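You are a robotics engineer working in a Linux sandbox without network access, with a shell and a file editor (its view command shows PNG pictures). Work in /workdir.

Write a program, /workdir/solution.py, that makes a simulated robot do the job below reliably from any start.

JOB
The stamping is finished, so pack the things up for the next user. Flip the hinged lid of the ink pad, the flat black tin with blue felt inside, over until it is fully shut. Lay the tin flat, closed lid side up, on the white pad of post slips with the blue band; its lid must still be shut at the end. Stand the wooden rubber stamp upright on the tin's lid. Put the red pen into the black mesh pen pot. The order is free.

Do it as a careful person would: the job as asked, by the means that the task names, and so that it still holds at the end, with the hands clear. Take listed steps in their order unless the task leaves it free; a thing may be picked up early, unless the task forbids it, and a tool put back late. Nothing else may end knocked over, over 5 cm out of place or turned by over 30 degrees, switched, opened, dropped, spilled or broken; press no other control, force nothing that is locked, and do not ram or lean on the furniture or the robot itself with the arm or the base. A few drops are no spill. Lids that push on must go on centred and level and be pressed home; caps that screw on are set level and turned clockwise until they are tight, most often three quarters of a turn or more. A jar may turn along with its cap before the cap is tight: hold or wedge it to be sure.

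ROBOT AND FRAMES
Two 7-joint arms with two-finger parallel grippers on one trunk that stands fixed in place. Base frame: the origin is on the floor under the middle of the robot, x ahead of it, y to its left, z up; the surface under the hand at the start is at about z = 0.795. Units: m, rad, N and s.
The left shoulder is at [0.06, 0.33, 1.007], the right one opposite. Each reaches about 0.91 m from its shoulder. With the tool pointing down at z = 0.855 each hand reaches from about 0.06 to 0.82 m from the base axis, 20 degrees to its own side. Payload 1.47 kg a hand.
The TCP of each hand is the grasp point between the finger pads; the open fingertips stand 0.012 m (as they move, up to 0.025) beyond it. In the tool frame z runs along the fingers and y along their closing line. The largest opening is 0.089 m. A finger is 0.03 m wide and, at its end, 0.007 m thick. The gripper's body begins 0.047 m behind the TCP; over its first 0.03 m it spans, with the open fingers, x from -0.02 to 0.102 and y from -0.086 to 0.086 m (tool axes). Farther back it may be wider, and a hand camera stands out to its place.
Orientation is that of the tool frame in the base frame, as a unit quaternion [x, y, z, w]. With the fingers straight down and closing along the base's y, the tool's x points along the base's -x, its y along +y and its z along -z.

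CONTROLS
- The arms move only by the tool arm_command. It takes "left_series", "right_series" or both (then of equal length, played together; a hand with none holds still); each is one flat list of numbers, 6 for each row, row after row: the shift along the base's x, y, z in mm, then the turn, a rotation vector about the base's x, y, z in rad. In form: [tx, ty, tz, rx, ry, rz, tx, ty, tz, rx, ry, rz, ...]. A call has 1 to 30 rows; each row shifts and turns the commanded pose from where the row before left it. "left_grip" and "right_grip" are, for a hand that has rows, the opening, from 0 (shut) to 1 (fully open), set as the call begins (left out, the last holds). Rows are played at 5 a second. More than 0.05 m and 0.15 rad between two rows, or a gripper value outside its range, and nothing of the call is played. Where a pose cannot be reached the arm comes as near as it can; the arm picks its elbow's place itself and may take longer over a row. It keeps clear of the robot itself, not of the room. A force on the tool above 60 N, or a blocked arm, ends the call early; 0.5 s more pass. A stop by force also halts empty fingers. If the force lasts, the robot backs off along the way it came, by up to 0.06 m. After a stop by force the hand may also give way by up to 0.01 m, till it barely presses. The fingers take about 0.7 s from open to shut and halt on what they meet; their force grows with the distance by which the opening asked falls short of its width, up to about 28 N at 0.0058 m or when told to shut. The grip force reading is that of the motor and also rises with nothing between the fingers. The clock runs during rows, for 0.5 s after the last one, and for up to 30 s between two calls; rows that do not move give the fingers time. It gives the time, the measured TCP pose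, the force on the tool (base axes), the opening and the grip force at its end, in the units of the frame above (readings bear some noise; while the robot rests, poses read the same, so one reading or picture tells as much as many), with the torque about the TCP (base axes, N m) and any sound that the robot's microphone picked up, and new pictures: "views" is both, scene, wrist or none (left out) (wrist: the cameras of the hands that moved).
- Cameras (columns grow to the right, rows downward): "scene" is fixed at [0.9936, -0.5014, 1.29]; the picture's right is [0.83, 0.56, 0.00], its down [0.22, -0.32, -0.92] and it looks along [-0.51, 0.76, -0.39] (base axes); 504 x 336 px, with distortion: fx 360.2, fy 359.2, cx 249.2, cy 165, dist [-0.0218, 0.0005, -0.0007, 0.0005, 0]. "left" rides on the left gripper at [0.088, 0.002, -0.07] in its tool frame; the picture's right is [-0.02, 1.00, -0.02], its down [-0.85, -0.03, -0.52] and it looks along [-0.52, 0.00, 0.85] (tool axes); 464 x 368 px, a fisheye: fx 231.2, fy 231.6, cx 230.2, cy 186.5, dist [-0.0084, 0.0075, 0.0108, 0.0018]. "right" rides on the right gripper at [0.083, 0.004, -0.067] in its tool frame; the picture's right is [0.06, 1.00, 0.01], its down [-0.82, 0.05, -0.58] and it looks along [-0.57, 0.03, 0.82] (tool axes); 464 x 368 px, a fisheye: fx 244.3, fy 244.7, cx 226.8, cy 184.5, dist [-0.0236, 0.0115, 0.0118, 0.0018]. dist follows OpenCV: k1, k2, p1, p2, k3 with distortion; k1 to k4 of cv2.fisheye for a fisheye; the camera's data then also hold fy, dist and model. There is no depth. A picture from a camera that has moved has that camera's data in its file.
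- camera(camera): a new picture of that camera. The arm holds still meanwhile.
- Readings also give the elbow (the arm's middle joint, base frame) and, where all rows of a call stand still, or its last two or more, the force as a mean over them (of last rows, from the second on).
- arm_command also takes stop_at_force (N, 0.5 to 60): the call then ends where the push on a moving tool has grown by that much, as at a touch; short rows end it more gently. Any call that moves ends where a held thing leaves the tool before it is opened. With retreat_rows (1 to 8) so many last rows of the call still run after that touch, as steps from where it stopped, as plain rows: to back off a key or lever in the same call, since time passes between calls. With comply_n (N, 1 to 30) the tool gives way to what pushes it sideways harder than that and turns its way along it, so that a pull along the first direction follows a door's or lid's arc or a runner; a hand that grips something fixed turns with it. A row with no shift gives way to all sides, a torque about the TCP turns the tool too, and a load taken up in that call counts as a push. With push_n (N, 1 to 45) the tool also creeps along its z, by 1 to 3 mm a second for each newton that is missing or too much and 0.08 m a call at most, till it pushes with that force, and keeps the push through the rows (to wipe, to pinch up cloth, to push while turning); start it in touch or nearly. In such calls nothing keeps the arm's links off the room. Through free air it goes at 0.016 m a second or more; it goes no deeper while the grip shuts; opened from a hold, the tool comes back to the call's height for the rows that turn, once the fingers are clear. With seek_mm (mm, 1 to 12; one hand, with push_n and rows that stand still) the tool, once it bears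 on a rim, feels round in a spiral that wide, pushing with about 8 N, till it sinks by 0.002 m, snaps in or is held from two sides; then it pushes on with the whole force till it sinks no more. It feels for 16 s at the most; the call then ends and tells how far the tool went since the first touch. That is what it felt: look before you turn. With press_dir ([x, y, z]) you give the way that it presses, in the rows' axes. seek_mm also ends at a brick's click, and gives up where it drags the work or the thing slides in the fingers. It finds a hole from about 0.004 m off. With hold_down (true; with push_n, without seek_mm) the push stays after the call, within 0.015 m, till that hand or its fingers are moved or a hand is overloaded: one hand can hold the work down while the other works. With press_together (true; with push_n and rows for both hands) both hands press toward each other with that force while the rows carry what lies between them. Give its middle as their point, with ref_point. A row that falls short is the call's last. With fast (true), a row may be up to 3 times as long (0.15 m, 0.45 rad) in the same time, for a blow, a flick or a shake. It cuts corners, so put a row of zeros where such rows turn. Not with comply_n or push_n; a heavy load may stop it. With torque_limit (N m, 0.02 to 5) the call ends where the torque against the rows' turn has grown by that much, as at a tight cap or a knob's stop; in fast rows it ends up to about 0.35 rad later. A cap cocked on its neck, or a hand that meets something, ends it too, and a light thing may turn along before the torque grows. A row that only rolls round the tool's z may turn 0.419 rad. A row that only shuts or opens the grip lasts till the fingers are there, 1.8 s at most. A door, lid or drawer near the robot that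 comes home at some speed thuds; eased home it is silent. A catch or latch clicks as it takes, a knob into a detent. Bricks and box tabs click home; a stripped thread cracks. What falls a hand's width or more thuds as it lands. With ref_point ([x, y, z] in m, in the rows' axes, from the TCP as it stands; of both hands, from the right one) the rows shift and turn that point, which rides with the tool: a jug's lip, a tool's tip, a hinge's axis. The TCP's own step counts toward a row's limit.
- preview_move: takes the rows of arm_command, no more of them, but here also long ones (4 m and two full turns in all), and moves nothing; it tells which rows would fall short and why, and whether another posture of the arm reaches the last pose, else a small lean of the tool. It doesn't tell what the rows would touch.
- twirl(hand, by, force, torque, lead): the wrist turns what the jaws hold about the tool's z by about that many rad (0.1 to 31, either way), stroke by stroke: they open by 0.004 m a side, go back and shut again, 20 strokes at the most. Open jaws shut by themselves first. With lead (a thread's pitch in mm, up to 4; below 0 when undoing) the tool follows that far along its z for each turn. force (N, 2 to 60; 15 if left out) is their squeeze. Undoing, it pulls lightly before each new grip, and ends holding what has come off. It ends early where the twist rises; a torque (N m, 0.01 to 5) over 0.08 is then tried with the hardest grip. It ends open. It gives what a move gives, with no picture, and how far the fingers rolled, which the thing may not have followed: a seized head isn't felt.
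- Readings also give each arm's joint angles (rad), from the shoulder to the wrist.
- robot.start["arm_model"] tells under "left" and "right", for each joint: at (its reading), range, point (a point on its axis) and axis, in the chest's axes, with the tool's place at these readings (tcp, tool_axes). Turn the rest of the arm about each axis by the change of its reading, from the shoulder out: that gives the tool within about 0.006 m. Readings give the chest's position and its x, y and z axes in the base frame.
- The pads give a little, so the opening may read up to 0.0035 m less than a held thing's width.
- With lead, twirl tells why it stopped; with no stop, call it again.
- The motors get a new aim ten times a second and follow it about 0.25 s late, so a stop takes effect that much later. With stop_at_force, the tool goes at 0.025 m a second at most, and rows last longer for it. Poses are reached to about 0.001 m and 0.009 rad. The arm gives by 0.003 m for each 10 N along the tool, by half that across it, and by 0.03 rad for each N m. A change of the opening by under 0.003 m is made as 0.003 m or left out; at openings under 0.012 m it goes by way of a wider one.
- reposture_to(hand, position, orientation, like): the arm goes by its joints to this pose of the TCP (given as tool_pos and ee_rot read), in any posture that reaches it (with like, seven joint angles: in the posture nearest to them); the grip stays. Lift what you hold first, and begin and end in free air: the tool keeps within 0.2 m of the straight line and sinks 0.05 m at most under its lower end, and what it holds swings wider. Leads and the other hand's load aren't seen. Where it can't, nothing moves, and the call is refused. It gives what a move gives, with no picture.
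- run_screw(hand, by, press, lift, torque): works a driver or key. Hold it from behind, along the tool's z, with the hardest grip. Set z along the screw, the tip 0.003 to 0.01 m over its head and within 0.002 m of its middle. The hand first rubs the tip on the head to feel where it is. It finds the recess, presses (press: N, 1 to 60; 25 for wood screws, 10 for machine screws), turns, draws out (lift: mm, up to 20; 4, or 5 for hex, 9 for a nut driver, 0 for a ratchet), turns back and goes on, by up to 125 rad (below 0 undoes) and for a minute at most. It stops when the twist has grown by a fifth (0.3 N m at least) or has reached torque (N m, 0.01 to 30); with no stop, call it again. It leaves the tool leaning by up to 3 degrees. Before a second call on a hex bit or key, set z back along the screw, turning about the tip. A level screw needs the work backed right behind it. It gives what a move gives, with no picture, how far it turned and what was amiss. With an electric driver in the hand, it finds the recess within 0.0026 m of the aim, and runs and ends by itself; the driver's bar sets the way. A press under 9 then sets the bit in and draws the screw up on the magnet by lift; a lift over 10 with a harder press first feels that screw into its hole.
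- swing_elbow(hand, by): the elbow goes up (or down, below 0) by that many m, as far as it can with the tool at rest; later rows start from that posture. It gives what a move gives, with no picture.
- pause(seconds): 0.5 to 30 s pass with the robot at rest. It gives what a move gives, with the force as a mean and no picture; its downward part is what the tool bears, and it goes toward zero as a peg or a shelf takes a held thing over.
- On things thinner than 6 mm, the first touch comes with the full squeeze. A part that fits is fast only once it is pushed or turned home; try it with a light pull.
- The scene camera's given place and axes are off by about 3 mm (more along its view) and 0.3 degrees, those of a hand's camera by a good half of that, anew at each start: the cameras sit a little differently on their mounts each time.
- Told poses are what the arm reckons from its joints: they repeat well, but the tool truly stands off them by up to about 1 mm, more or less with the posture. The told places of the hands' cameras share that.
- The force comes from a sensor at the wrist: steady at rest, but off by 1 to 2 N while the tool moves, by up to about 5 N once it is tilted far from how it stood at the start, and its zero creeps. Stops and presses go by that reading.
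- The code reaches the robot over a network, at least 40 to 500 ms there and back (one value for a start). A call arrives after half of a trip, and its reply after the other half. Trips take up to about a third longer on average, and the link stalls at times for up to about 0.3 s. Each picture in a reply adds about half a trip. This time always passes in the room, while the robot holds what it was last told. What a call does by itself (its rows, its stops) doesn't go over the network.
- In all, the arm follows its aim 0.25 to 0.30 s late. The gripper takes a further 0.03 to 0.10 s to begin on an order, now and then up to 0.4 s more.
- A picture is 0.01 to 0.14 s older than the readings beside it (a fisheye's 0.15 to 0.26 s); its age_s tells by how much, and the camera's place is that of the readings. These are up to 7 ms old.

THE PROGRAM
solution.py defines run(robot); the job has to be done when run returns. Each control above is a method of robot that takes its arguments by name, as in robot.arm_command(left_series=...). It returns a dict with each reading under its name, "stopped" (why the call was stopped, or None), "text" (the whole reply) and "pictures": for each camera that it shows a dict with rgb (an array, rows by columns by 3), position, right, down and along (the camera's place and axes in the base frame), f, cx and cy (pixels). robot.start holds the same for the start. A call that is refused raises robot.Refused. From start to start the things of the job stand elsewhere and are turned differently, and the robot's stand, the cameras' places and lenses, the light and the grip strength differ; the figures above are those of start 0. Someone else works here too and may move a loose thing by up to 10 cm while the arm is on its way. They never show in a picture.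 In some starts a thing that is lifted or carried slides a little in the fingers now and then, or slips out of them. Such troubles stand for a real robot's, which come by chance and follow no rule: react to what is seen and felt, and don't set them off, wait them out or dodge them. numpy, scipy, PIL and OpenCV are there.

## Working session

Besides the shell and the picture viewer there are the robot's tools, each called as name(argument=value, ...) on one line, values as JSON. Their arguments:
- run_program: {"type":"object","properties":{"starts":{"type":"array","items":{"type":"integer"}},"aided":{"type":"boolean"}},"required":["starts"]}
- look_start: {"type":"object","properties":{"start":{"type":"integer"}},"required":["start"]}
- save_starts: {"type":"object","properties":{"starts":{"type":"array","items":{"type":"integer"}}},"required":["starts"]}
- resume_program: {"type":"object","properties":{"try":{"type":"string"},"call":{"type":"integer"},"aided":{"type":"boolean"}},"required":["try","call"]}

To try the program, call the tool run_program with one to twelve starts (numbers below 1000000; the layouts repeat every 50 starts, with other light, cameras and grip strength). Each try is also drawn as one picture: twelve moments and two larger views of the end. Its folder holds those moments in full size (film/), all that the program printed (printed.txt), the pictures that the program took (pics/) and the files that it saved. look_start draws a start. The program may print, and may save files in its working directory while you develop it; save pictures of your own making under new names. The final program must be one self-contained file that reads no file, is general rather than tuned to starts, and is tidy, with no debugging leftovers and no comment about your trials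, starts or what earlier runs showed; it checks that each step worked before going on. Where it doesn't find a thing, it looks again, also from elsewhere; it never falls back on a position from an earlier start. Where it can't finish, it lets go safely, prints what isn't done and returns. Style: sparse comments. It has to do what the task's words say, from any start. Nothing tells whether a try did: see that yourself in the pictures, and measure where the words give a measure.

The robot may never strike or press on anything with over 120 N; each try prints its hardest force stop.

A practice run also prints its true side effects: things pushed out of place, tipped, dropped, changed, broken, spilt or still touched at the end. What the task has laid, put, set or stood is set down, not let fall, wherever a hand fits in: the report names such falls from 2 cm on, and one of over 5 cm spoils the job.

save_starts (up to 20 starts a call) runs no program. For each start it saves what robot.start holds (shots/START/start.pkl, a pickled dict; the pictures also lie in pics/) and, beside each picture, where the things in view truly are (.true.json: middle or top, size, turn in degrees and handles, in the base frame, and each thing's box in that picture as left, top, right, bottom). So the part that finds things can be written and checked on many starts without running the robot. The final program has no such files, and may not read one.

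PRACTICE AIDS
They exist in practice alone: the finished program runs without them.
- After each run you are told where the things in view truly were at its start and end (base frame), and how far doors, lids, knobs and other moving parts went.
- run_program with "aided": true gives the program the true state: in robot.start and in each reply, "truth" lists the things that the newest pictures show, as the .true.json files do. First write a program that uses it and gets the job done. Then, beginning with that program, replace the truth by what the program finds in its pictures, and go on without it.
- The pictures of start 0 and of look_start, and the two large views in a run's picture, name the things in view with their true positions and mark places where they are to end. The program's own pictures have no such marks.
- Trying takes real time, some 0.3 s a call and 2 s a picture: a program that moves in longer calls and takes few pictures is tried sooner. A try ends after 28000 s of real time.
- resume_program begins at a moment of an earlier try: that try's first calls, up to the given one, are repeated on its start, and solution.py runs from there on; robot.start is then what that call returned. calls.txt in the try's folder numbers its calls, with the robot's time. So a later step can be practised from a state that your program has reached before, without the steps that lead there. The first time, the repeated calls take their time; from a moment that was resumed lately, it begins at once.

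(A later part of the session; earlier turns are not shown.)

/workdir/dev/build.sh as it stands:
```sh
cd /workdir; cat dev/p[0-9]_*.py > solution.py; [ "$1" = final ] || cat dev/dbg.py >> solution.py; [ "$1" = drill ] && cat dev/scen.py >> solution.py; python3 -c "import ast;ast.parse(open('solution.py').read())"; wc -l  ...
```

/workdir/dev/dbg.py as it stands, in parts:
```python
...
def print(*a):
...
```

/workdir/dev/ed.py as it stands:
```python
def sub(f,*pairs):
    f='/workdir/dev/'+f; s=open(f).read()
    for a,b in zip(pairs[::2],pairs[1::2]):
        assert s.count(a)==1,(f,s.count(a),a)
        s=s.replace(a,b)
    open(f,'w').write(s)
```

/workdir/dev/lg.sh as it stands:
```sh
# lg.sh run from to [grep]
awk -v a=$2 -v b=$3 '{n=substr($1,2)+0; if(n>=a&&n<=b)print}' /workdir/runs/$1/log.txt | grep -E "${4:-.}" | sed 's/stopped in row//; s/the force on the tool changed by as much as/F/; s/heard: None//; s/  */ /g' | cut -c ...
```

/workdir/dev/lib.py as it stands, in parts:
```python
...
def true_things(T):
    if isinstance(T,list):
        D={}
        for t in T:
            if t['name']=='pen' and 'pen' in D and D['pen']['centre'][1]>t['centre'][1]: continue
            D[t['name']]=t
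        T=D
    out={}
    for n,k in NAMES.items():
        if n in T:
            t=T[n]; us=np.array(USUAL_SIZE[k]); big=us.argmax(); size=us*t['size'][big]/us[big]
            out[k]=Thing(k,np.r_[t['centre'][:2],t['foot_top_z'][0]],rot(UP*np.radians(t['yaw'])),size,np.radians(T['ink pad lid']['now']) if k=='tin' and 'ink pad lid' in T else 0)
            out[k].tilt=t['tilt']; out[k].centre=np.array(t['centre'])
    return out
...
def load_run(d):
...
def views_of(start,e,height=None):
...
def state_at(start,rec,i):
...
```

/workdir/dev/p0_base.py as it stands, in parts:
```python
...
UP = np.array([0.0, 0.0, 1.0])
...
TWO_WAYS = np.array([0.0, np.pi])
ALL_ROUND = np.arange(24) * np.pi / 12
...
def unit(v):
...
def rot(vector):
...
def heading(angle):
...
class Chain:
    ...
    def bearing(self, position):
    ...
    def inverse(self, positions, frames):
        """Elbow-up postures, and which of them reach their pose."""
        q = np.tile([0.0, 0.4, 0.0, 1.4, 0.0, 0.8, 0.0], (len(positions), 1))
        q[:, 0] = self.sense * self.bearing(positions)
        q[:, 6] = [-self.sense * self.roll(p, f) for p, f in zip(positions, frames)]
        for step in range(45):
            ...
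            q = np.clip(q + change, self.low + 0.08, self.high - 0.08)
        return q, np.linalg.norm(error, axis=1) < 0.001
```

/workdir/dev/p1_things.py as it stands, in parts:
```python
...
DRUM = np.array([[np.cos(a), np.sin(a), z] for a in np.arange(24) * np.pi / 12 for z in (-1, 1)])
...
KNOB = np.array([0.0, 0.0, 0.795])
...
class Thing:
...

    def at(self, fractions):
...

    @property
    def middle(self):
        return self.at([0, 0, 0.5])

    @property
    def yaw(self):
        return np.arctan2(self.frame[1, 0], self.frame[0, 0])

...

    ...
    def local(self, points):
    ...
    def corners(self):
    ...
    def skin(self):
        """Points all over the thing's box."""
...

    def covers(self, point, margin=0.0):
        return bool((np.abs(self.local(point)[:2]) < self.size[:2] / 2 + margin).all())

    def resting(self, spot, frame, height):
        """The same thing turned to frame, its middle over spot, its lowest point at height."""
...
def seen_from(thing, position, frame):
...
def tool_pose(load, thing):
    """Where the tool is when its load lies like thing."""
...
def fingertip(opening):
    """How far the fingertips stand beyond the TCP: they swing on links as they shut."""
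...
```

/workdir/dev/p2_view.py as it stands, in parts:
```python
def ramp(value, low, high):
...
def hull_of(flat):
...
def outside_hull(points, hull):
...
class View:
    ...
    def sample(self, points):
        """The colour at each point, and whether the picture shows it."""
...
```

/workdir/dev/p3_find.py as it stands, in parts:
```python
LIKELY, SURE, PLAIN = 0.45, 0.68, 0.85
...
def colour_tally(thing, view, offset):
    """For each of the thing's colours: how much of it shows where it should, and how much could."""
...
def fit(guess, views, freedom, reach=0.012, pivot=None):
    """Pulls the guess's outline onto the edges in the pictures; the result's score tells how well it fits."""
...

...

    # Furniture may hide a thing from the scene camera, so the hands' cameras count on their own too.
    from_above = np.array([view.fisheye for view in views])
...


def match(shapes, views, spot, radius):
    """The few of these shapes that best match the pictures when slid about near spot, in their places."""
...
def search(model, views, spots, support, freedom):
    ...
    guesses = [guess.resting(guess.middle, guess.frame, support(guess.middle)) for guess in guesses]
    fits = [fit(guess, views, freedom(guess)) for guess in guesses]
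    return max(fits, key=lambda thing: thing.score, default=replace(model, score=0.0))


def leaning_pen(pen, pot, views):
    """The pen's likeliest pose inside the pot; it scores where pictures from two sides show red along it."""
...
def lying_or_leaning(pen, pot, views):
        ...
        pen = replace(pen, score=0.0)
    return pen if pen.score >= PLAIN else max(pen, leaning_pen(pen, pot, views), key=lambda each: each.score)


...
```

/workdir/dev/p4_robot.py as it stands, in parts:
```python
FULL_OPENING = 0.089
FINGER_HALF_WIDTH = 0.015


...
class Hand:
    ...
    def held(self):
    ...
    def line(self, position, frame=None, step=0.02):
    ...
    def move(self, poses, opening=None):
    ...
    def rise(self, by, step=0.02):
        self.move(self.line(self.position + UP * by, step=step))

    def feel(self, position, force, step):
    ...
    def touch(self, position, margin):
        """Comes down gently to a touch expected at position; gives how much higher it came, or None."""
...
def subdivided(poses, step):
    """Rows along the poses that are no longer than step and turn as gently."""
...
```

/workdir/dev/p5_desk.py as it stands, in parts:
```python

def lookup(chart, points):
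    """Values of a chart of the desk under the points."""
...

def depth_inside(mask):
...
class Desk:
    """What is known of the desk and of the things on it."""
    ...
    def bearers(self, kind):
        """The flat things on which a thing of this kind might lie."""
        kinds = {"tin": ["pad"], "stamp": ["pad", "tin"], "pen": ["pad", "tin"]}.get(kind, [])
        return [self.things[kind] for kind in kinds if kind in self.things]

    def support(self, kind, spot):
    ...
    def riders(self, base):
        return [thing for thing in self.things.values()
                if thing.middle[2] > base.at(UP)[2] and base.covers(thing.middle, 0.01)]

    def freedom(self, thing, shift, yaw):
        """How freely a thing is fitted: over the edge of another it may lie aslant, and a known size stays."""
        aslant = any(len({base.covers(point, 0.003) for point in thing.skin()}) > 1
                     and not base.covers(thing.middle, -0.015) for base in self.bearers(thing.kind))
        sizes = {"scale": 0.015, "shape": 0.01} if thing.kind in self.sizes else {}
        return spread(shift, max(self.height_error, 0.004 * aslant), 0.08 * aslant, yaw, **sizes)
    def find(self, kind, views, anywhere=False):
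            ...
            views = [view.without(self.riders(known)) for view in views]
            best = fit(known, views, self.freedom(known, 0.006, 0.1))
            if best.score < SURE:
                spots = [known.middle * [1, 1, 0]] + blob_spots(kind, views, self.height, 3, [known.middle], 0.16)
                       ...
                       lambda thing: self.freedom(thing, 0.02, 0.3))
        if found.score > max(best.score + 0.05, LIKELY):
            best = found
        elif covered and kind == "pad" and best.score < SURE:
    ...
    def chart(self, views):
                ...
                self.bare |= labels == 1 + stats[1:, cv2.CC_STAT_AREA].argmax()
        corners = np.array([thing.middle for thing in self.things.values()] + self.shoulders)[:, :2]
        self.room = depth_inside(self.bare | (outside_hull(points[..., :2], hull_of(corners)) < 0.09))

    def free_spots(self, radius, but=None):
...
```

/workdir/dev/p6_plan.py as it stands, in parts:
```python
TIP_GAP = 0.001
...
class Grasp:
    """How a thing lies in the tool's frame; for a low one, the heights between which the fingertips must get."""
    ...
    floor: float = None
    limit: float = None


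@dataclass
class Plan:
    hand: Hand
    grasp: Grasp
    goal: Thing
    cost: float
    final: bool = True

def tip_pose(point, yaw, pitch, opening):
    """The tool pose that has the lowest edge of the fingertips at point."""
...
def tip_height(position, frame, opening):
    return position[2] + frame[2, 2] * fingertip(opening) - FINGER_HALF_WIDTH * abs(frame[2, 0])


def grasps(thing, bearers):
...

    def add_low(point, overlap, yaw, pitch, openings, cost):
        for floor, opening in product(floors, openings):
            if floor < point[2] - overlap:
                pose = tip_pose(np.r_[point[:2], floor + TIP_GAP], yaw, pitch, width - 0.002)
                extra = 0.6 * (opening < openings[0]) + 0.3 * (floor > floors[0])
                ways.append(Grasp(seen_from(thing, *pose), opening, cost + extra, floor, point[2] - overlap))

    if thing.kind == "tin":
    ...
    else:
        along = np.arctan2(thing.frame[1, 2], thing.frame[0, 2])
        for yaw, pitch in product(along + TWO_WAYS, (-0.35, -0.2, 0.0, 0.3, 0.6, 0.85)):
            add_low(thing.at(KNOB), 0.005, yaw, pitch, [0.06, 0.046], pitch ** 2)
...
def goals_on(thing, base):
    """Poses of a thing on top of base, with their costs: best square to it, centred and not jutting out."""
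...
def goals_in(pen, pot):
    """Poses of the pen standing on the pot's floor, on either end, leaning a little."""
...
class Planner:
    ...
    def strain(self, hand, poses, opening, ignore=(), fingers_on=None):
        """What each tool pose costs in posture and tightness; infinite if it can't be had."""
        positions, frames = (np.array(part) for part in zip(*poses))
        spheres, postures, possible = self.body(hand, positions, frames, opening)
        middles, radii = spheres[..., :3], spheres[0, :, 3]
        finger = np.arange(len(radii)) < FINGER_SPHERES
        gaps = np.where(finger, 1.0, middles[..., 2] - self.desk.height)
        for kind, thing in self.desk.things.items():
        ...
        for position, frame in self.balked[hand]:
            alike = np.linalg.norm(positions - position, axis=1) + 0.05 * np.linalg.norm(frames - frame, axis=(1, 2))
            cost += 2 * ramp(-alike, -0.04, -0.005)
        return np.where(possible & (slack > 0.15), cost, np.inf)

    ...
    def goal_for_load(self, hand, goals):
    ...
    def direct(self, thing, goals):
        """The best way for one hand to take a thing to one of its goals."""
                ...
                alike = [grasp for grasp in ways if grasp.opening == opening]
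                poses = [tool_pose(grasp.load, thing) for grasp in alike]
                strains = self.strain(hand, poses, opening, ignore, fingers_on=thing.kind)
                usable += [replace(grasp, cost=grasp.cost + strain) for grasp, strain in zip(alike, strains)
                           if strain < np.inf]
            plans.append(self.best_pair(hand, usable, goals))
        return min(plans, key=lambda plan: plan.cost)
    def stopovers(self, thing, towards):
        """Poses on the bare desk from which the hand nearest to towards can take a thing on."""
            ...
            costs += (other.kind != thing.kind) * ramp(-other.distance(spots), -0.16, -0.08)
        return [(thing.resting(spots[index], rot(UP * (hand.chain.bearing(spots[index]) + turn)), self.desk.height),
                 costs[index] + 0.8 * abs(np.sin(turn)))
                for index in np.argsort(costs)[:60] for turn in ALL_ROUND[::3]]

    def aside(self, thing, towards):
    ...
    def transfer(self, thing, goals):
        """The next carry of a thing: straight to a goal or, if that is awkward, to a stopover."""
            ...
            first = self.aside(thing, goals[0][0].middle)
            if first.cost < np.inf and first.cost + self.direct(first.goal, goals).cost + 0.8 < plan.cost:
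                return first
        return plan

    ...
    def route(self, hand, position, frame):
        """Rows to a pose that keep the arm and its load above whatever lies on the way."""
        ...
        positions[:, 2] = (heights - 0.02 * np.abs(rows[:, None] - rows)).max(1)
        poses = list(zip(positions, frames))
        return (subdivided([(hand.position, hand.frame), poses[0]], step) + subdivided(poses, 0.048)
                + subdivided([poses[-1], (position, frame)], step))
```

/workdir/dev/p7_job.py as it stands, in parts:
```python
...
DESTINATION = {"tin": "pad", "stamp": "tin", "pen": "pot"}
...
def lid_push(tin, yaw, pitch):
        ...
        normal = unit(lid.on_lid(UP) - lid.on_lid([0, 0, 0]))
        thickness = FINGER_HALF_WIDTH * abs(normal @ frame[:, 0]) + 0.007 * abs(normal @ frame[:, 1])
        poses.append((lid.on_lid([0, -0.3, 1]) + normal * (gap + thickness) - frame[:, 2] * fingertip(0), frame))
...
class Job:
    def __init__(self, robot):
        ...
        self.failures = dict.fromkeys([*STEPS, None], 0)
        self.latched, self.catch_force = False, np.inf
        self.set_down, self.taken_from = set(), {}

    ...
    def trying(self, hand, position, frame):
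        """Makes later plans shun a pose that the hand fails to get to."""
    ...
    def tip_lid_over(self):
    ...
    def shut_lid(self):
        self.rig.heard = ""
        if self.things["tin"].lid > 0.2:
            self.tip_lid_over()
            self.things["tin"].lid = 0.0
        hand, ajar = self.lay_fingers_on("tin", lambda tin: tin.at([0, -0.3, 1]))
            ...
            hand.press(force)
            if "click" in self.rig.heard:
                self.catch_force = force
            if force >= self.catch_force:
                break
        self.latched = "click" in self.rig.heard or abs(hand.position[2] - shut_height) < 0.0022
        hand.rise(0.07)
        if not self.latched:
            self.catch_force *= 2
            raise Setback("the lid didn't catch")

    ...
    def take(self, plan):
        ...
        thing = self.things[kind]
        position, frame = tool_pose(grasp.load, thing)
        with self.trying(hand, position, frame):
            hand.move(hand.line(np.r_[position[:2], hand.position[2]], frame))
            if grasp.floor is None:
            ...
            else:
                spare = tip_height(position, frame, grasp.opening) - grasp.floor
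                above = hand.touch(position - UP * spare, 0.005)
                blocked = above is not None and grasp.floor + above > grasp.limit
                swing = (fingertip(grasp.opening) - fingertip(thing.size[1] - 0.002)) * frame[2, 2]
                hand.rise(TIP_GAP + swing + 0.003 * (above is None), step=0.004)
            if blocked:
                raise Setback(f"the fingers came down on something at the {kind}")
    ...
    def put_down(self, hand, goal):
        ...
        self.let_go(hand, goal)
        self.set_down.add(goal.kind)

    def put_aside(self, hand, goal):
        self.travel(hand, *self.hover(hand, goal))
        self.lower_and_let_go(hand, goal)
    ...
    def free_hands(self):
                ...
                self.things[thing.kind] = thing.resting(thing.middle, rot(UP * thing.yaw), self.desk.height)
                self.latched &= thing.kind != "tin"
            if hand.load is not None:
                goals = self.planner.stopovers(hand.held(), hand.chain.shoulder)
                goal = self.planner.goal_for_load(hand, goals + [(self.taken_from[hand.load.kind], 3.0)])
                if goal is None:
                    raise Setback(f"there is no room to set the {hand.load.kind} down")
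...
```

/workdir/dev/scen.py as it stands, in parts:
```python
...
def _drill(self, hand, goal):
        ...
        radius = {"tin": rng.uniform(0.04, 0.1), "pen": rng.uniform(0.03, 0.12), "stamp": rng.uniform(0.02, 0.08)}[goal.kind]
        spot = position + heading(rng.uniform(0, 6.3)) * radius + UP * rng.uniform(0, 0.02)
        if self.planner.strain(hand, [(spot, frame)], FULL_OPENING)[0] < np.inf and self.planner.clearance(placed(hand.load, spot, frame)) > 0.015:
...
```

```bash
cd /workdir; cat > dev/t10.py <<'E'
# replays planning at every survey that was followed by a carry; prints costs
exec(open('/workdir/dev/lib.py').read())
from multiprocessing import Pool
import re
cv2.setNumThreads(1)
def one(d):
    start,rec=load_run(d); out=[]
    for m in re.finditer(r'\[(\d+) [\d.]+\] STEP (tin|pen|stamp)',open(d+'/log.txt').read()):
        i=[j for j,e in enumerate(rec) if e['n']>int(m[1])]
        if not i: continue
        rig,desk,pl=state_at(start,rec,i[0]); k=m[2]
        if k not in desk.things: continue
        t=desk.things[k]; base=desk.things[DESTINATION[k]]
        p=pl.transfer(t,goals_in(t,base) if k=='pen' else goals_on(t,base))
        out.append(((d[5:],int(m[1]),k),(round(p.cost,2),p.hand.side,p.final,None if p.goal is None else round(np.arcsin(tool_pose(p.grasp.load,t)[1][2,0]),2))))
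    return out
with Pool(2) as p: R=dict(sum(p.map(one,sorted(sum([glob.glob('runs/'+a) for a in sys.argv[2:]],[]))),[]))
if sys.argv[1]=='save': pickle.dump(R,open('/tmp/plans.pkl','wb')); print(len(R))
else:
    O=pickle.load(open('/tmp/plans.pkl','rb'))
    for k in R:
        if k not in O or O[k][1:]!=R[k][1:] or abs(O[k][0]-R[k][0])>0.25: print(*k,*O.get(k,()),'->',*R[k])
E
time python3 dev/t10.py save '009*' '01*' 2>&1 | tail -3
cd dev; python3 - <<'E'
from ed import sub
sub('p5_desk.py','''        return [thing for thing in self.things.values()
                if thing.middle[2] > base.at(UP)[2] and base.covers(thing.middle, 0.01)]
''','''        return [thing for kind, thing in self.things.items()
                if base.kind in BEARERS.get(kind, []) and base.covers(thing.skin(), -0.002).any()]
''','''        kinds = {"tin": ["pad"], "stamp": ["pad", "tin"], "pen": ["pad", "tin"]}.get(kind, [])
        return [self.things[kind] for kind in kinds if kind in self.things]
''','''        return [self.things[each] for each in BEARERS.get(kind, []) if each in self.things]
''','''def lookup(chart, points):''','''BEARERS = {"tin": ["pad"], "stamp": ["pad", "tin"], "pen": ["pad", "tin"]}


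def lookup(chart, points):''','''        aslant = any(len({base.covers(point, 0.003) for point in thing.skin()}) > 1
                     and not base.covers(thing.middle, -0.015) for base in self.bearers(thing.kind))
''','''        aslant = any(0 < base.covers(thing.skin(), 0.003).mean() < 1 and not base.covers(thing.middle, -0.015)
                     for base in self.bearers(thing.kind))
''','''            best = fit(known, views, self.freedom(known, 0.006, 0.1))
''','''            known = known.resting(known.middle, known.frame, self.support(kind, known.middle))
            best = fit(known, views, self.freedom(known, 0.006, 0.1))
''','''        if found.score > max(best.score + 0.05, LIKELY):
''','''        unlikely = covered or (known and np.linalg.norm(found.middle - known.middle) > 0.3)
        if found.score > max(best.score + 0.05, SURE if unlikely else LIKELY):
''','''        corners = np.array([thing.middle for thing in self.things.values()] + self.shoulders)[:, :2]
        self.room = depth_inside(self.bare | (outside_hull(points[..., :2], hull_of(corners)) < 0.09))
''','''        corners = [thing.corners() for thing in self.things.values()] + [each + DRUM * 0.07 for each in self.shoulders]
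        among = outside_hull(points[..., :2], hull_of(np.vstack(corners)[:, :2])) < 0.04
        self.room = depth_inside(self.bare | among)
''')
sub('p1_things.py','''    def covers(self, point, margin=0.0):
        return bool((np.abs(self.local(point)[:2]) < self.size[:2] / 2 + margin).all())
''','''    def covers(self, points, margin=0.0):
        return (np.abs(self.local(points)[..., :2]) < self.size[:2] / 2 + margin).all(-1)
''')
sub('p6_plan.py','''    limit: float = None

''','''    limit: float = None

    def lowest_pose(self, thing):
        """Where the tool comes down to while the fingers are still open."""
        position, frame = tool_pose(self.load, thing)
        if self.floor is not None:
            position -= UP * (tip_height(position, frame, self.opening) - self.floor)
        return position, frame

''','''                poses = [tool_pose(grasp.load, thing) for grasp in alike]
''','''                poses = [grasp.lowest_pose(thing) for grasp in alike]
''','''        return [(thing.resting(spots[index], rot(UP * (hand.chain.bearing(spots[index]) + turn)), self.desk.height),
                 costs[index] + 0.8 * abs(np.sin(turn)))
                for index in np.argsort(costs)[:60] for turn in ALL_ROUND[::3]]
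''','''        ways = [(rot(UP * turn), 0.8 * abs(np.sin(turn))) for turn in ALL_ROUND[::3]]
        if thing.kind == "stamp" and not thing.upright:
            ways += [(rot(UP * (turn - thing.lie)) @ thing.frame, 2.5 + np.cos(turn)) for turn in ALL_ROUND[::3]]
        turns = [rot(UP * bearing) for bearing in hand.chain.bearing(spots)]
        return [(thing.resting(spots[index], turns[index] @ frame, self.desk.height), costs[index] + cost)
                for index in np.argsort(costs)[:60] for frame, cost in ways]
''','''        along = np.arctan2(thing.frame[1, 2], thing.frame[0, 2])
        for yaw, pitch in product(along + TWO_WAYS,''','''        for yaw, pitch in product(thing.lie + TWO_WAYS,''','''            if first.cost < np.inf and first.cost + self.direct(first.goal, goals).cost + 0.8 < plan.cost:
                return first
''','''            if first.cost < np.inf:
                onward = self.direct(first.goal, goals).cost
                if first.cost + 0.8 + (onward if first.goal.upright else min(onward, 4.0)) < plan.cost:
                    return first
''')
sub('p1_things.py','''    @property
    def upright(self):''','''    @property
    def lie(self):
        """The heading in which the top of a fallen thing points."""
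        return np.arctan2(self.frame[1, 2], self.frame[0, 2])

    @property
    def upright(self):''')
sub('p7_job.py','''        position, frame = tool_pose(grasp.load, thing)
        with self.trying(hand, position, frame):
            hand.move(hand.line(np.r_''','''        position, frame = grasp.lowest_pose(thing)
        with self.trying(hand, position, frame):
            hand.move(hand.line(np.r_''','''                spare = tip_height(position, frame, grasp.opening) - grasp.floor
                above = hand.touch(position - UP * spare, 0.005)
''','''                above = hand.touch(position, 0.005)
''','''        self.rig.heard = ""
        if self.things["tin"].lid > 0.2:
            self.tip_lid_over()''','''        if self.things["tin"].lid > 0.2:
            self.rig.heard = ""
            self.tip_lid_over()''','''            if "click" in self.rig.heard:
                self.catch_force = force
            if force >= self.catch_force:
                break
        self.latched = "click" in self.rig.heard or abs(hand.position[2] - shut_height) < 0.0022
        hand.rise(0.07)
        if not self.latched:
            self.catch_force *= 2
''','''            if "click" in self.rig.heard and force >= self.catch_force:
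                self.catch_force = force
                break
        self.latched = "click" in self.rig.heard or hand.position[2] < shut_height + 0.003
        hand.rise(0.07)
        if not self.latched:
''','''        self.latched, self.catch_force = False, np.inf
''','''        self.latched, self.jolted, self.catch_force = False, False, 0.0
''','''                self.latched &= thing.kind != "tin"
''','''                self.jolted |= thing.kind == "tin"
''','''        self.set_down.add(goal.kind)
''','''        self.set_down.add(goal.kind)
        if goal.kind == "tin" and self.jolted:
            self.latched = self.jolted = False
''','''                goals = self.planner.stopovers(hand.held(), hand.chain.shoulder)
                goal = self.planner.goal_for_load(hand, goals + [(self.taken_from[hand.load.kind], 3.0)])
''','''                origin = self.taken_from[hand.load.kind]
                goals = self.planner.stopovers(origin, hand.chain.shoulder) + [(origin, 3.0)]
                goal = self.planner.goal_for_load(hand, goals)
''')
E
cd ..; python3 dev/t10.py cmp '009*' '01*' 2>&1 | tail -40
```

```text
121
009_start20 130 tin 3.79 left True 0.45 -> 4.68 right True 0.6
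010_start24 51 pen 2.23 left True -0.15 -> 1.86 left True -0.15
010_start26 51 pen 2.3 right True -0.3 -> 0.5 left False 0.0
010_start27 91 stamp 1.98 right True -0.35 -> 2.63 right True -0.35
010_start28 28 tin 0.09 right True 0.0 -> 0.46 right True 0.0
011_start33 73 tin 2.81 left True 0.45 -> 2.89 left True 0.6
011_start34 60 tin 0.29 right True 0.25 -> inf right True None
011_start34 74 pen 2.12 left True 0.0 -> 1.99 left True -0.15
011_start34 92 pen 1.86 left True -0.15 -> 1.95 left True 0.0
011_start34 117 tin 0.28 right True 0.25 -> inf right True None
011_start34 131 tin 0.28 right True 0.25 -> inf right True None
011_start50 206 stamp inf right True None -> 4.51 left False 0.3
011_start50 219 stamp inf right True None -> 4.43 left False 0.3
011_start50 238 stamp inf right True None -> 4.49 left False 0.3
011_start50 251 stamp inf right True None -> 4.55 left False 0.3
011_start50 270 stamp inf right True None -> 4.6 left False 0.3
011_start50 283 stamp inf right True None -> 4.63 left False 0.3
real	0m44.538s
user	1m22.807s
sys	0m1.050s
```

```bash
cd /workdir/dev; python3 - <<'E'
from ed import sub
sub('scen.py','''heading(rng.uniform(0, 6.3))''','''rot(UP * rng.uniform(-1.6, 1.6)) @ unit((hand.position - position) * [1, 1, 0])''')
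E
sh build.sh drill
```

```text
1838 solution.py
```

run_program(starts=[33,34,35,50,52,53], aided=true)

```text
start 33: the program ran to its end; ended at 360 s after 171 calls; force stops 0; side effects: none; picture: runs/012_start33/film.png
truly, at the start (base frame, m): ink pad lid middle [0.642, -0.046, 0.811], turned to 86.9 degrees (shut 0.0, open 179.0); ink pad middle [0.656, -0.086, 0.772], turned 19.0 degrees; pad of post slips middle [0.823, 0.169, 0.769], turned 94.0 degrees; rubber stamp middle [0.606, 0.269, 0.805], turned 165.0 degrees; pen middle [0.487, 0.077, 0.77], turned 146.0 degrees; pen pot middle [0.772, 0.419, 0.815], turned 160.0 degrees
truly, at the end (base frame, m): ink pad lid middle [0.827, 0.171, 0.788], turned to -0.0 degrees (shut 0.0, open 179.0); ink pad middle [0.827, 0.171, 0.781], turned 4.0 degrees; pad of post slips middle [0.823, 0.169, 0.769], turned 94.0 degrees; rubber stamp middle [0.828, 0.176, 0.83], turned -102.0 degrees; pen middle [0.917, 0.376, 0.771], turned -173.0 degrees; pen pot middle [0.772, 0.419, 0.815], turned 160.0 degrees; stapler arm middle [0.776, -0.358, 0.804], turned to -0.0 degrees (shut 0.0, open 9.0); stapler middle [0.778, -0.357, 0.78], turned -152.0 degrees
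truly, parts that move: ink pad lid turns from 0 (shut) to 179 (open) degrees: 86.9 at the start, -0 to 86.9 on the way, -0 at the end; stapler arm turns from 0 (shut) to 9 (open) degrees: -0 at the start, -0 to -0 on the way, -0 at the end
[44] Setback: drill: tin.
[103] Setback: drill: pen.
[106] Making room: no hand can take the pen to its place.
[106] Setback: no hand can set its fingertips on the pen.
[125] Setback: drill: stamp.
[159] Making room: no hand can take the pen to its place.
[159] Setback: no hand can set its fingertips on the pen.
[164] Making room: no hand can take the pen to its place.
[164] Setback: no hand can set its fingertips on the pen.
[168] Making room: no hand can take the pen to its place.
[168] Setback: no hand can set its fingertips on the pen.
[171] Not done: putting the pen into the pot.

start 34: the program ran to its end; ended at 351 s after 168 calls; force stops 0; side effects: none; picture: runs/012_start34/film.png
truly, at the start (base frame, m): ink pad lid middle [0.771, -0.428, 0.758], turned to 85.9 degrees (shut 0.0, open 179.0); ink pad middle [0.74, -0.404, 0.721], turned -128.0 degrees; pad of post slips middle [0.759, -0.134, 0.719], turned 179.0 degrees; rubber stamp middle [0.487, 0.023, 0.752], turned -117.0 degrees; pen middle [0.563, 0.147, 0.719], turned -81.0 degrees; pen pot middle [0.849, 0.045, 0.759], turned 41.0 degrees
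truly, at the end (base frame, m): ink pad lid middle [0.768, -0.132, 0.737], turned to -0.0 degrees (shut 0.0, open 179.0); ink pad middle [0.768, -0.132, 0.73], turned 178.0 degrees; pad of post slips middle [0.759, -0.134, 0.719], turned 179.0 degrees; rubber stamp middle [0.768, -0.126, 0.776], turned -122.0 degrees; pen middle [0.865, 0.043, 0.778], turned 163.0 degrees; pen pot middle [0.849, 0.045, 0.759], turned 41.0 degrees
truly, parts that move: ink pad lid turns from 0 (shut) to 179 (open) degrees: 85.9 at the start, -0 to 85.9 on the way, -0 at the end; stapler arm turns from 0 (shut) to 9 (open) degrees: -0 at the start, -0 to -0 on the way, -0 at the end; cable flap turns from 0 (shut) to 105 (open) degrees: 99.6 at the start, 99.6 to 99.6 on the way, 99.6 at the end
[46] Setback: drill: tin.
[100] Setback: the pen slipped out of the fingers.
[140] Setback: the stamp slipped out of the fingers.

start 35: the program ran to its end; ended at 369 s after 172 calls; force stops 0; side effects: none; picture: runs/012_start35/film.png
truly, at the start (base frame, m): ink pad lid middle [0.414, -0.144, 0.769], turned to 75.9 degrees (shut 0.0, open 179.0); ink pad middle [0.381, -0.144, 0.732], turned -91.0 degrees; pad of post slips middle [0.593, -0.01, 0.73], turned 175.0 degrees; rubber stamp middle [0.398, -0.009, 0.763], turned -134.0 degrees; pen middle [0.423, 0.226, 0.73], turned -162.0 degrees; pen pot middle [0.675, 0.198, 0.772], turned 153.0 degrees
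truly, at the end (base frame, m): ink pad lid middle [0.596, -0.011, 0.748], turned to -0.0 degrees (shut 0.0, open 179.0); ink pad middle [0.596, -0.011, 0.741], turned -6.0 degrees; pad of post slips middle [0.593, -0.01, 0.73], turned 175.0 degrees; rubber stamp middle [0.599, -0.007, 0.786], turned 115.0 degrees; pen middle [0.68, 0.207, 0.785], turned -179.0 degrees; pen pot middle [0.675, 0.198, 0.772], turned 153.0 degrees; stapler arm middle [0.742, -0.461, 0.764], turned to -0.0 degrees (shut 0.0, open 9.0); stapler middle [0.742, -0.46, 0.741], turned -78.0 degrees
truly, parts that move: ink pad lid turns from 0 (shut) to 179 (open) degrees: 75.9 at the start, -0 to 75.9 on the way, -0 at the end; stapler arm turns from 0 (shut) to 9 (open) degrees: -0 at the start, -0 to -0 on the way, -0 at the end
[45] Setback: drill: tin.
[102] Setback: drill: pen.
[145] Setback: drill: stamp.

start 50: the program ran to its end; ended at 395 s after 171 calls; force stops 0; side effects: stamp tipped; stamp was dropped, not set down; picture: runs/012_start50/film.png
truly, at the start (base frame, m): ink pad lid middle [0.615, 0.056, 0.841], turned to 93.3 degrees (shut 0.0, open 179.0); ink pad middle [0.598, 0.01, 0.802], turned -20.0 degrees; pad of post slips middle [0.839, 0.179, 0.799], turned 81.0 degrees; rubber stamp middle [0.637, 0.156, 0.836], turned 69.0 degrees; pen middle [0.51, 0.527, 0.8], turned 60.0 degrees; pen pot middle [0.771, 0.559, 0.844], turned -42.0 degrees
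truly, at the end (base frame, m): ink pad lid middle [0.842, 0.182, 0.819], turned to -0.0 degrees (shut 0.0, open 179.0); ink pad middle [0.842, 0.182, 0.812], turned -10.0 degrees; pad of post slips middle [0.839, 0.179, 0.799], turned 81.0 degrees; rubber stamp middle [0.83, 0.232, 0.828], turned -8.0 degrees; pen middle [0.773, 0.578, 0.865], turned 71.0 degrees; pen pot middle [0.771, 0.559, 0.844], turned -42.0 degrees; stapler arm middle [0.842, -0.329, 0.84], turned to -0.0 degrees (shut 0.0, open 9.0)
truly, parts that move: ink pad lid turns from 0 (shut) to 179 (open) degrees: 93.3 at the start, -0 to 93.3 on the way, -0 at the end; stapler arm turns from 0 (shut) to 9 (open) degrees: -0 at the start, -0 to -0 on the way, -0 at the end; cable flap turns from 0 (shut) to 105 (open) degrees: 70.4 at the start, 70.4 to 70.4 on the way, 70.4 at the end
[44] Setback: drill: tin.
[102] Setback: drill: pen.
[147] Setback: drill: stamp.
[151] Making room: no hand can take the stamp to its place.
[151] Setback: the stamp can't be slid to a better place.
[159] Setback: the stamp can't be slid to a better place.
[162] Making room: no hand can take the stamp to its place.
[162] Setback: the stamp can't be slid to a better place.
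[168] Setback: the stamp can't be slid to a better place.
[171] Not done: standing the stamp on the ink pad.

start 52: the program ran to its end; ended at 528 s after 191 calls; force stops 0; side effects: stamp tipped; stamp was dropped, not set down; picture: runs/012_start52/film.png
truly, at the start (base frame, m): ink pad lid middle [0.496, -0.458, 0.854], turned to 74.4 degrees (shut 0.0, open 179.0); ink pad middle [0.502, -0.493, 0.814], turned 10.0 degrees; pad of post slips middle [0.707, -0.145, 0.812], turned -55.0 degrees; rubber stamp middle [0.442, -0.212, 0.848], turned 113.0 degrees; pen middle [0.613, 0.035, 0.813], turned -105.0 degrees; pen pot middle [0.625, 0.268, 0.863], turned 121.0 degrees
truly, at the end (base frame, m): ink pad lid middle [0.707, -0.147, 0.831], turned to -0.0 degrees (shut 0.0, open 179.0); ink pad middle [0.707, -0.147, 0.824], turned -54.0 degrees; pad of post slips middle [0.707, -0.145, 0.812], turned -55.0 degrees; rubber stamp middle [0.806, -0.295, 0.831], turned -54.0 degrees; pen middle [0.631, 0.275, 0.879], turned 24.0 degrees; pen pot middle [0.625, 0.268, 0.863], turned 121.0 degrees
truly, parts that move: ink pad lid turns from 0 (shut) to 179 (open) degrees: 74.4 at the start, -0 to 74.4 on the way, -0 at the end; stapler arm turns from 0 (shut) to 9 (open) degrees: -0 at the start, -0 to -0 on the way, -0 at the end; cable flap turns from 0 (shut) to 105 (open) degrees: 82.7 at the start, 82.7 to 82.7 on the way, 82.7 at the end
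[48] Setback: drill: tin.
[105] Setback: drill: pen.
[150] Setback: drill: stamp.
[155] Setback: the right hand was held up: it fell short.
[160] Setback: the right hand was held up: it fell short.
[166] Setback: the right hand was held up: it fell short.
[172] Setback: the right hand was held up: it fell short.
[177] Setback: the right hand was held up: it fell short.
[183] Setback: the right hand was held up: it fell short.
[188] Setback: the right hand was held up: it fell short.
[191] Not done: standing the stamp on the ink pad.

start 53: the program ran to its end; ended at 471 s after 189 calls; force stops 0; side effects: none; picture: runs/012_start53/film.png
truly, at the start (base frame, m): ink pad lid middle [0.835, -0.18, 0.769], turned to 93.5 degrees (shut 0.0, open 179.0); ink pad middle [0.791, -0.171, 0.733], turned -103.0 degrees; pad of post slips middle [0.771, 0.087, 0.73], turned 57.0 degrees; rubber stamp middle [0.462, -0.015, 0.764], turned 44.0 degrees; pen middle [0.56, 0.288, 0.731], turned -91.0 degrees; pen pot middle [0.821, 0.32, 0.774], turned -39.0 degrees; pen middle [0.545, -0.658, 0.731], turned -9.0 degrees
truly, at the end (base frame, m): ink pad lid middle [0.771, 0.088, 0.748], turned to -0.0 degrees (shut 0.0, open 179.0); ink pad middle [0.771, 0.088, 0.741], turned -123.0 degrees; pad of post slips middle [0.771, 0.087, 0.73], turned 57.0 degrees; rubber stamp middle [0.77, 0.089, 0.787], turned 72.0 degrees; pen middle [0.824, 0.319, 0.788], turned -13.0 degrees; pen pot middle [0.82, 0.321, 0.774], turned -39.0 degrees
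truly, parts that move: ink pad lid turns from 0 (shut) to 179 (open) degrees: 93.5 at the start, -0 to 93.5 on the way, -0 at the end; stapler arm turns from 0 (shut) to 9 (open) degrees: -0 at the start, -0 to -0 on the way, -0 at the end; cable flap turns from 0 (shut) to 105 (open) degrees: 103.9 at the start, 103.9 to 103.9 on the way, 103.9 at the end
[44] Setback: drill: tin.
[84] Setback: the tin can't be made out where it was.
[117] Setback: drill: pen.
[162] Setback: drill: stamp.
```

```bash
cd /workdir; sh dev/lg.sh 012_start52 150 172 'Setback|plan|touch|way_out|find stamp|stop' | cut -c1-150 | head -12; sh dev/lg.sh 012_start50 147 152 'find stamp'; sh dev/lg.sh 012_start53 76 88 'find tin|plan|STEP'; python3 dev/pic.py 012_start50:151:left:stamp 012_start50:151:scene:stamp 012_start53:84:wrist:tin 012_start52:153:right:stamp
```

```text
[150 329.8] Setback: drill: stamp.
[153 339.0] find stamp sc 0.95 at [ 0.802 -0.29 0.834] yaw 127 tilt 109 size [65.1 33.5 84.6] ERR [-4. 5. 3.] yaw 1 tilt 108 1.3s
[153 339.0] plan stamp right final=False cost 4.22 (grasp 2.02) pitch -0.35->-0.35 roll 2.18->-0.00 to [0.55 0.04 0.834] 1.3s
[155 353.6] Setback: the right hand was held up: it fell short.
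[158 365.2] find stamp sc 0.95 at [ 0.804 -0.29 0.834] yaw 126 tilt 109 size [65.1 33.5 84.6] ERR [-2. 5. 3.] yaw -0 tilt 108 0.0s
[158 365.2] plan stamp right final=False cost 4.31 (grasp 2.11) pitch -0.35->-0.35 roll 2.16->0.00 to [0.55 0.04 0.834] 1.3s
[160 380.6] Setback: the right hand was held up: it fell short.
[164 393.8] find stamp sc 0.95 at [ 0.804 -0.29 0.834] yaw 126 tilt 109 size [65.1 33.5 84.6] ERR [-2. 5. 3.] yaw -0 tilt 108 0.0s
[164 393.8] plan stamp right final=False cost 4.33 (grasp 2.13) pitch -0.35->-0.35 roll 2.16->-0.00 to [0.55 0.04 0.834] 1.4s
[166 409.3] Setback: the right hand was held up: it fell short.
[170 422.1] find stamp sc 0.93 at [ 0.802 -0.291 0.834] yaw 126 tilt 109 size [65.1 33.5 84.6] ERR [-4. 4. 3.] yaw -0 tilt 108 0.0s
[170 422.1] plan stamp right final=False cost 4.29 (grasp 2.09) pitch -0.35->-0.35 roll 2.16->-0.00 to [0.55 0.04 0.834] 1.4s
[151 341.5] find stamp sc 0.75 at [0.832 0.232 0.822] yaw 173 tilt 107 size [66.8 34.4 85.6] ERR [ 2. -0. -6.] yaw 1 tilt 109 1.2s
[81 197.6] find tin sc 0.95 at [0.772 0.09 0.741] yaw -123 tilt 0 size [107.1 70.5 13.9] lid 0 ERR [2. 1. 0.] yaw -0 tilt 0 0.0s
[81 197.6] STEP lid missing []
[84 206.7] find tin sc 0.35 at [0.771 0.09 0.742] yaw -123 tilt 0 size [107.1 70.5 13.9] lid 0 ERR [1. 1. 1.] yaw 0 tilt 0 0.9s
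[87 215.6] find tin sc 0.95 at [0.772 0.09 0.741] yaw -123 tilt 0 size [107.1 70.5 13.9] lid 0 ERR [2. 1. 0.] yaw -0 tilt 0 0.0s
[87 215.6] STEP lid missing []
```

View /workdir/view/a.png

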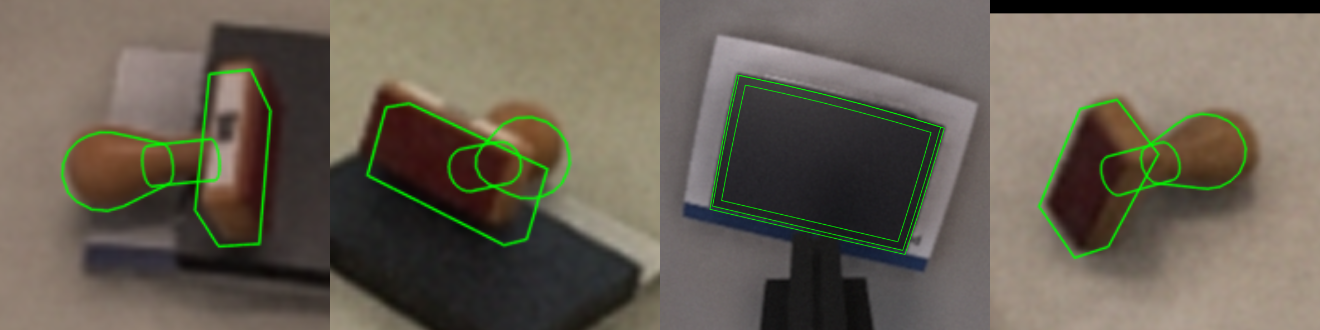

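```bash
cd /workdir; python3 - <<'E'
exec(open('dev/lib.py').read())
start,rec=load_run('012_start53'); e=[e for e in rec if e['n']==84][0]; v=views_of(start,e)[0]; t=Thing(**e['things']['tin'])
print(colour_tally(t,v,0.0).tolist(), v.sample(t.at(np.array([[0,0,1],[.3,.3,1],[-.3,-.3,1],[0,1.2,0],[1,0,0]])))[0].round(2).tolist())
start,rec=load_run('012_start52'); i=[j for j,e in enumerate(rec) if e['n']==158][0]
rig,desk,pl=state_at(start,rec,i); t=desk.things['stamp']
p=pl.transfer(t,goals_on(t,desk.things['tin'])); pos,fr=tool_pose(p.grasp.load,t)
rows=pl.route(p.hand,pos+UP*(t.top-tip_height(pos,fr,p.grasp.opening)+0.075),fr)+[(pos,fr)]
q,ok=p.hand.chain.inverse(np.array([r[0] for r in rows]),np.array([r[1] for r in rows]))
print(ok.astype(int)); print(q[-3:].round(2), rows[-2][0], pos)
E
```

```text
[[3789.185265896494, 3818.236570297229], [0.0, 0.0]] [[0.3199999928474426, 0.3199999928474426, 0.3499999940395355], [0.33000001311302185, 0.3400000035762787, 0.3700000047683716], [0.3100000023841858, 0.3199999928474426, 0.36000001430511475], [1.0800000429153442, 1.0700000524520874, 1.0499999523162842], [0.9700000286102295, 0.949999988079071, 0.9300000071525574]]
[1 1 1 1 1 1 1 1 1 1 1 1 1 1 1 0 0 1]
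[[ 0.14  1.1  -0.12  0.58 -0.15  1.55  1.01]
 [ 0.14  1.1  -0.12  0.58 -0.15  1.55  1.01]
 [ 0.12  1.15 -0.04  0.65 -0.24  1.19  1.11]] [ 0.8145 -0.307   0.9774] [ 0.8145 -0.307   0.8466]
```

```bash
cd /workdir; python3 - <<'E'
exec(open('dev/lib.py').read())
src=open('dev/p3_find.py').read().replace("    # Furniture may","    print(state.round(1).tolist(), agreed, sighted)\n    # Furniture may"); exec(src)
start,rec=load_run('012_start53'); e=[e for e in rec if e['n']==84][0]; V=views_of(start,e); 
desk=Desk(e['height'],[]); desk.things={k:Thing(**t) for k,t in e['things'].items()}; desk.height_error=0.001; desk.sizes={k:t.size for k,t in desk.things.items()}
t=desk.things['tin']; print(t.bottom, desk.support('tin',t.middle), [(x['size'],x['foot_top_z']) for x in e['reply']['truth'] if x['name']=='ink pad'])
f=fit(t,V,desk.freedom(t,0.006,0.1)); print(f.score,f.size)
E
```

```text
0.7341687569315704 0.7344703138232747 [([0.107, 0.07, 0.014], [0.734, 0.748])]
[-0.1, -0.0, 0.9, 0.0, 0.0, 0.0, 2.8, -3.9, 5.7, 0.1, 0.0, -0.4, 0.8] [0.9508] [0.9795]
0.33871421694130854 [0.1074 0.0779 0.0145]
```

```bash
cd /workdir/dev; python3 - <<'E'
from ed import sub
sub('p5_desk.py','''            best = fit(known, views, self.freedom(known, 0.006, 0.1))
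''','''            best = best_of(fit(known, views, self.freedom(known, 0.006, 0.1), reach) for reach in (0.012, 0.002))
''')
sub('p3_find.py','''    fits = [fit(guess, views, freedom(guess)) for guess in guesses]
    return max(fits, key=lambda thing: thing.score, default=replace(model, score=0.0))
''','''    return best_of([replace(model, score=0.0)] + [fit(guess, views, freedom(guess)) for guess in guesses])
''','''max(pen, leaning_pen(pen, pot, views), key=lambda each: each.score)''','''best_of([pen, leaning_pen(pen, pot, views)])''',
'''def match(shapes, views, spot, radius):''','''def best_of(things):
    return max(things, key=lambda thing: thing.score)


def match(shapes, views, spot, radius):''')
sub('p0_base.py','''        return q, np.linalg.norm(error, axis=1) < 0.001
''','''        return q, np.linalg.norm(error, axis=1) < 0.001

    def within_reach(self, positions, frames):
        """The positions, each drawn towards the shoulder as far as it has to be."""
        positions = np.array(positions)
        for _ in range(8):
            beyond = ~self.inverse(positions, frames)[1] & (np.linalg.norm(positions - self.shoulder, axis=1) > 0.6)
            if not beyond.any():
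                break
            positions[beyond] -= 0.008 * unit((positions[beyond] - self.shoulder) * [1, 1, 0])
        return positions
''')
sub('p4_robot.py','''        self.move(self.line(self.position + UP * by, step=step))
''','''        position = self.position + UP * by
        if by > 0.03:
            position = self.chain.within_reach([position], self.frame[None])[0]
        self.move(self.line(position, step=step))
''')
sub('p6_plan.py','''        poses = list(zip(positions, frames))
        return (subdivided([(hand.position, hand.frame), poses[0]], step) + subdivided(poses, 0.048)
                + subdivided([poses[-1], (position, frame)], step))
''','''        frames = np.concatenate([frames, [frame]])
        poses = list(zip(chain.within_reach([*positions, position], frames), frames))
        return (subdivided([(hand.position, hand.frame), poses[0]], step) + subdivided(poses[:-1], 0.048)
                + subdivided(poses[-2:], step))
''','''            alike = np.linalg.norm(positions - position, axis=1) + 0.05 * np.linalg.norm(frames - frame, axis=(1, 2))
            cost += 2 * ramp(-alike, -0.04, -0.005)
''','''            unlike = np.linalg.norm((positions - position)[:, :2], axis=1)
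            cost += 2 * ramp(-unlike - 0.05 * np.linalg.norm(frames - frame, axis=(1, 2)), -0.04, -0.005)
''','''                usable += [replace(grasp, cost=grasp.cost + strain) for grasp, strain in zip(alike, strains)
                           if strain < np.inf]
''','''                positions, frames = (np.array(part) for part in zip(*poses))
                strains[~hand.chain.inverse(positions + UP * 0.04, frames)[1]] = np.inf
                usable += [replace(grasp, cost=grasp.cost + strain) for grasp, strain in zip(alike, strains)
                           if strain < np.inf]
''','''    return position[2] + frame[2, 2] * fingertip(opening) - FINGER_HALF_WIDTH * abs(frame[2, 0])
''','''    return position[2] - np.abs(frame[2]) @ [FINGER_HALF_WIDTH, opening / 2 + FINGER_THICKNESS, fingertip(opening)]
''','''    def add_low(point, overlap, yaw, pitch, openings, cost):
        for floor, opening in product(floors, openings):
            if floor < point[2] - overlap:
                pose = tip_pose(np.r_[point[:2], floor + TIP_GAP], yaw, pitch, width - 0.002)
                extra = 0.6 * (opening < openings[0]) + 0.3 * (floor > floors[0])
                ways.append(Grasp(seen_from(thing, *pose), opening, cost + extra, floor, point[2] - overlap))
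''','''    def add_low(point, overlap, yaw, pitch, openings, cost, lean=0.0):
        for floor, opening in product(floors, openings):
            if floor < point[2] - overlap:
                position, frame = tip_pose(np.r_[point[:2], floor], yaw, pitch, width - 0.002)
                turn = rot(heading(yaw) * lean)
                position, frame = point + turn @ (position - point), turn @ frame
                position += frame[:, 2] * (floor + TIP_GAP - tip_height(position, frame, width - 0.002)) / frame[2, 2]
                extra = 0.6 * (opening < openings[0]) + 0.3 * (floor > floors[0])
                ways.append(Grasp(seen_from(thing, position, frame), opening, cost + extra, floor, point[2] - overlap))
''','''        for yaw, pitch in product(thing.lie + TWO_WAYS, (-0.35, -0.2, 0.0, 0.3, 0.6, 0.85)):
            add_low(thing.at(KNOB), 0.005, yaw, pitch, [0.06, 0.046], pitch ** 2)
''','''        for yaw, pitch, lean in product(thing.lie + TWO_WAYS, (-0.35, -0.2, 0.0, 0.3, 0.6, 0.85), (0.0, 0.35, -0.35)):
            add_low(thing.at(KNOB), 0.005, yaw, pitch, [0.06, 0.046], pitch ** 2 + 3 * abs(lean), lean)
''')
sub('p4_robot.py','''FINGER_HALF_WIDTH = 0.015
''','''FINGER_HALF_WIDTH, FINGER_THICKNESS = 0.015, 0.007
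''')
sub('p7_job.py','''                swing = (fingertip(grasp.opening) - fingertip(thing.size[1] - 0.002)) * frame[2, 2]
                hand.rise(TIP_GAP + swing + 0.003 * (above is None), step=0.004)
''','''                swing = max(tool_pose(grasp.load, thing)[0][2] - position[2], TIP_GAP)
                hand.rise(swing + 0.003 * (above is None), step=0.004)
''','''FINGER_HALF_WIDTH * abs(normal @ frame[:, 0]) + 0.007 * abs(normal @ frame[:, 1])''','''np.abs(normal @ frame[:, :2]) @ [FINGER_HALF_WIDTH, FINGER_THICKNESS]''')
E
cd ..; python3 dev/t10.py cmp '009*' '010*' '012_start5[02]' 2>&1 | tail -40 | cut -c1-110 | uniq -f2;  python3 dev/t8.py '012*' '011_start35' | cut -c1-120 | tail -20
```

```text
009_start20 130 tin 3.79 left True 0.45 -> 4.57 right True 0.6
009_start6 57 pen 2.46 left True 0.4 -> 2.43 left True 0.2
010_start24 51 pen 2.23 left True -0.15 -> 1.84 left True -0.15
010_start25 53 pen 2.35 left True 0.2 -> 2.31 left True 0.4
010_start26 51 pen 2.3 right True -0.3 -> 0.5 left False 0.0
010_start27 91 stamp 1.98 right True -0.35 -> 2.56 right True -0.33
010_start28 28 tin 0.09 right True 0.0 -> 0.46 right True 0.0
012_start50 26 tin -> 2.11 left True 0.45
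012_start50 47 tin -> 2.6 left True 0.45
012_start50 83 pen -> 1.87 left True -0.3
012_start50 106 pen -> 2.98 left True 0.4
012_start50 132 stamp -> 0.76 left True 0.55
012_start50 151 stamp -> 4.26 left False -0.0
012_start50 159 stamp -> 4.47 left False 0.0
012_start50 162 stamp -> 4.46 left False 0.0
012_start50 168 stamp -> 4.43 left False 0.0
012_start52 30 tin -> 0.09 right True 0.0
012_start52 51 tin -> 0.13 right True 0.0
012_start52 87 pen -> 1.48 left True 0.2
012_start52 109 pen -> 2.79 left True -0.3
012_start52 135 stamp -> 0.14 right True 0.0
012_start52 153 stamp -> 4.97 right False 0.0
012_start52 158 stamp -> 4.93 right False 0.0
012_start52 164 stamp -> 4.92 right False 0.0
012_start52 170 stamp -> 4.97 right False -0.0
012_start52 181 stamp -> 4.96 right False -0.0
012_start52 186 stamp -> 4.96 right False 0.0
012_start35  84 | tin 0.94   3 | pad 0.75   3 | stamp 0.94   3 | pen 0.94   4 | pot 0.92   2 0s
012_start35 148 | tin 0.93   3 | pad 0.68   3 | stamp 0.94   4 | pen 1.00  14 | pot 0.89   1 5s
012_start35 172 | tin 0.92   2 | pad 0.71   3 | stamp 0.95   2 | pen 1.00  14 | pot 0.90   1 2s
012_start50 155 | tin 0.90   1 | pad 0.84   1 | stamp 0.54   2 | pen 1.00  29 | pot 0.85   1 4s
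012_start50 165 | tin 0.84   1 | pad 0.74   1 | stamp 0.55   3 | pen 1.00   5 | pot 0.85   2 4s
012_start52   3 | tin 0.93   4 | pad 0.92   2 | stamp 0.91   2 | pen 0.93   7 | pot 0.52  16 6s
012_start52   7 | tin 0.90   7 | pad 0.93   6 | stamp 0.92   7 | pen 0.91   9 | pot 0.75   8 1s
012_start52 135 | tin 0.87   2 | pad 0.85   1 | stamp 0.89   3 | pen 1.00  27 | pot 0.86   2 2s
012_start52 153 | tin 0.86   1 | pad 0.86   1 | stamp 0.95   4 | pen 1.00  24 | pot 0.86   2 4s
012_start52 158 | tin 0.95   2 | pad 0.68   1 | stamp 0.95   5 | pen 1.00  23 | pot 0.77   1 3s
012_start52 164 | tin 0.94   3 | pad 0.68   1 | stamp 0.95   5 | pen 1.00  23 | pot 0.77   2 3s
012_start52 170 | tin 0.93   3 | pad 0.78   2 | stamp 0.93   5 | pen 1.00  33 | pot 0.86   2 2s
012_start52 175 | tin 0.93   2 | pad 0.81   2 | stamp 0.93   5 | pen 1.00  33 | pot 0.86   1 2s
012_start52 181 | tin 0.91   1 | pad 0.68   2 | stamp 0.86   7 | pen 1.00  24 | pot 0.83   1 4s
012_start52 186 | tin 0.91   2 | pad 0.68   2 | stamp 0.86   8 | pen 1.00  21 | pot 0.83   1 4s
012_start52 191 | tin 0.86   2 | pad 0.87   1 | stamp 0.95   5 | pen 1.00  24 | pot 0.87   2 2s
012_start53 147 | tin 0.95   2 | pad 0.88   1 | stamp 0.86   1 | pen 1.00  16 | pot 0.86   1 2s
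012_start53 166 | tin 0.91   2 | pad 0.86   2 | stamp 0.90   5 | pen 1.00  16 | pot 0.86   1 3s
012_start53 189 | tin 0.94   2 | pad 0.87   2 | stamp 0.92   1 | pen 1.00  16 | pot 0.84   1 3s
124 surveys
```

```bash
cd /workdir/dev; sh build.sh drill
```

```text
1860 solution.py
```

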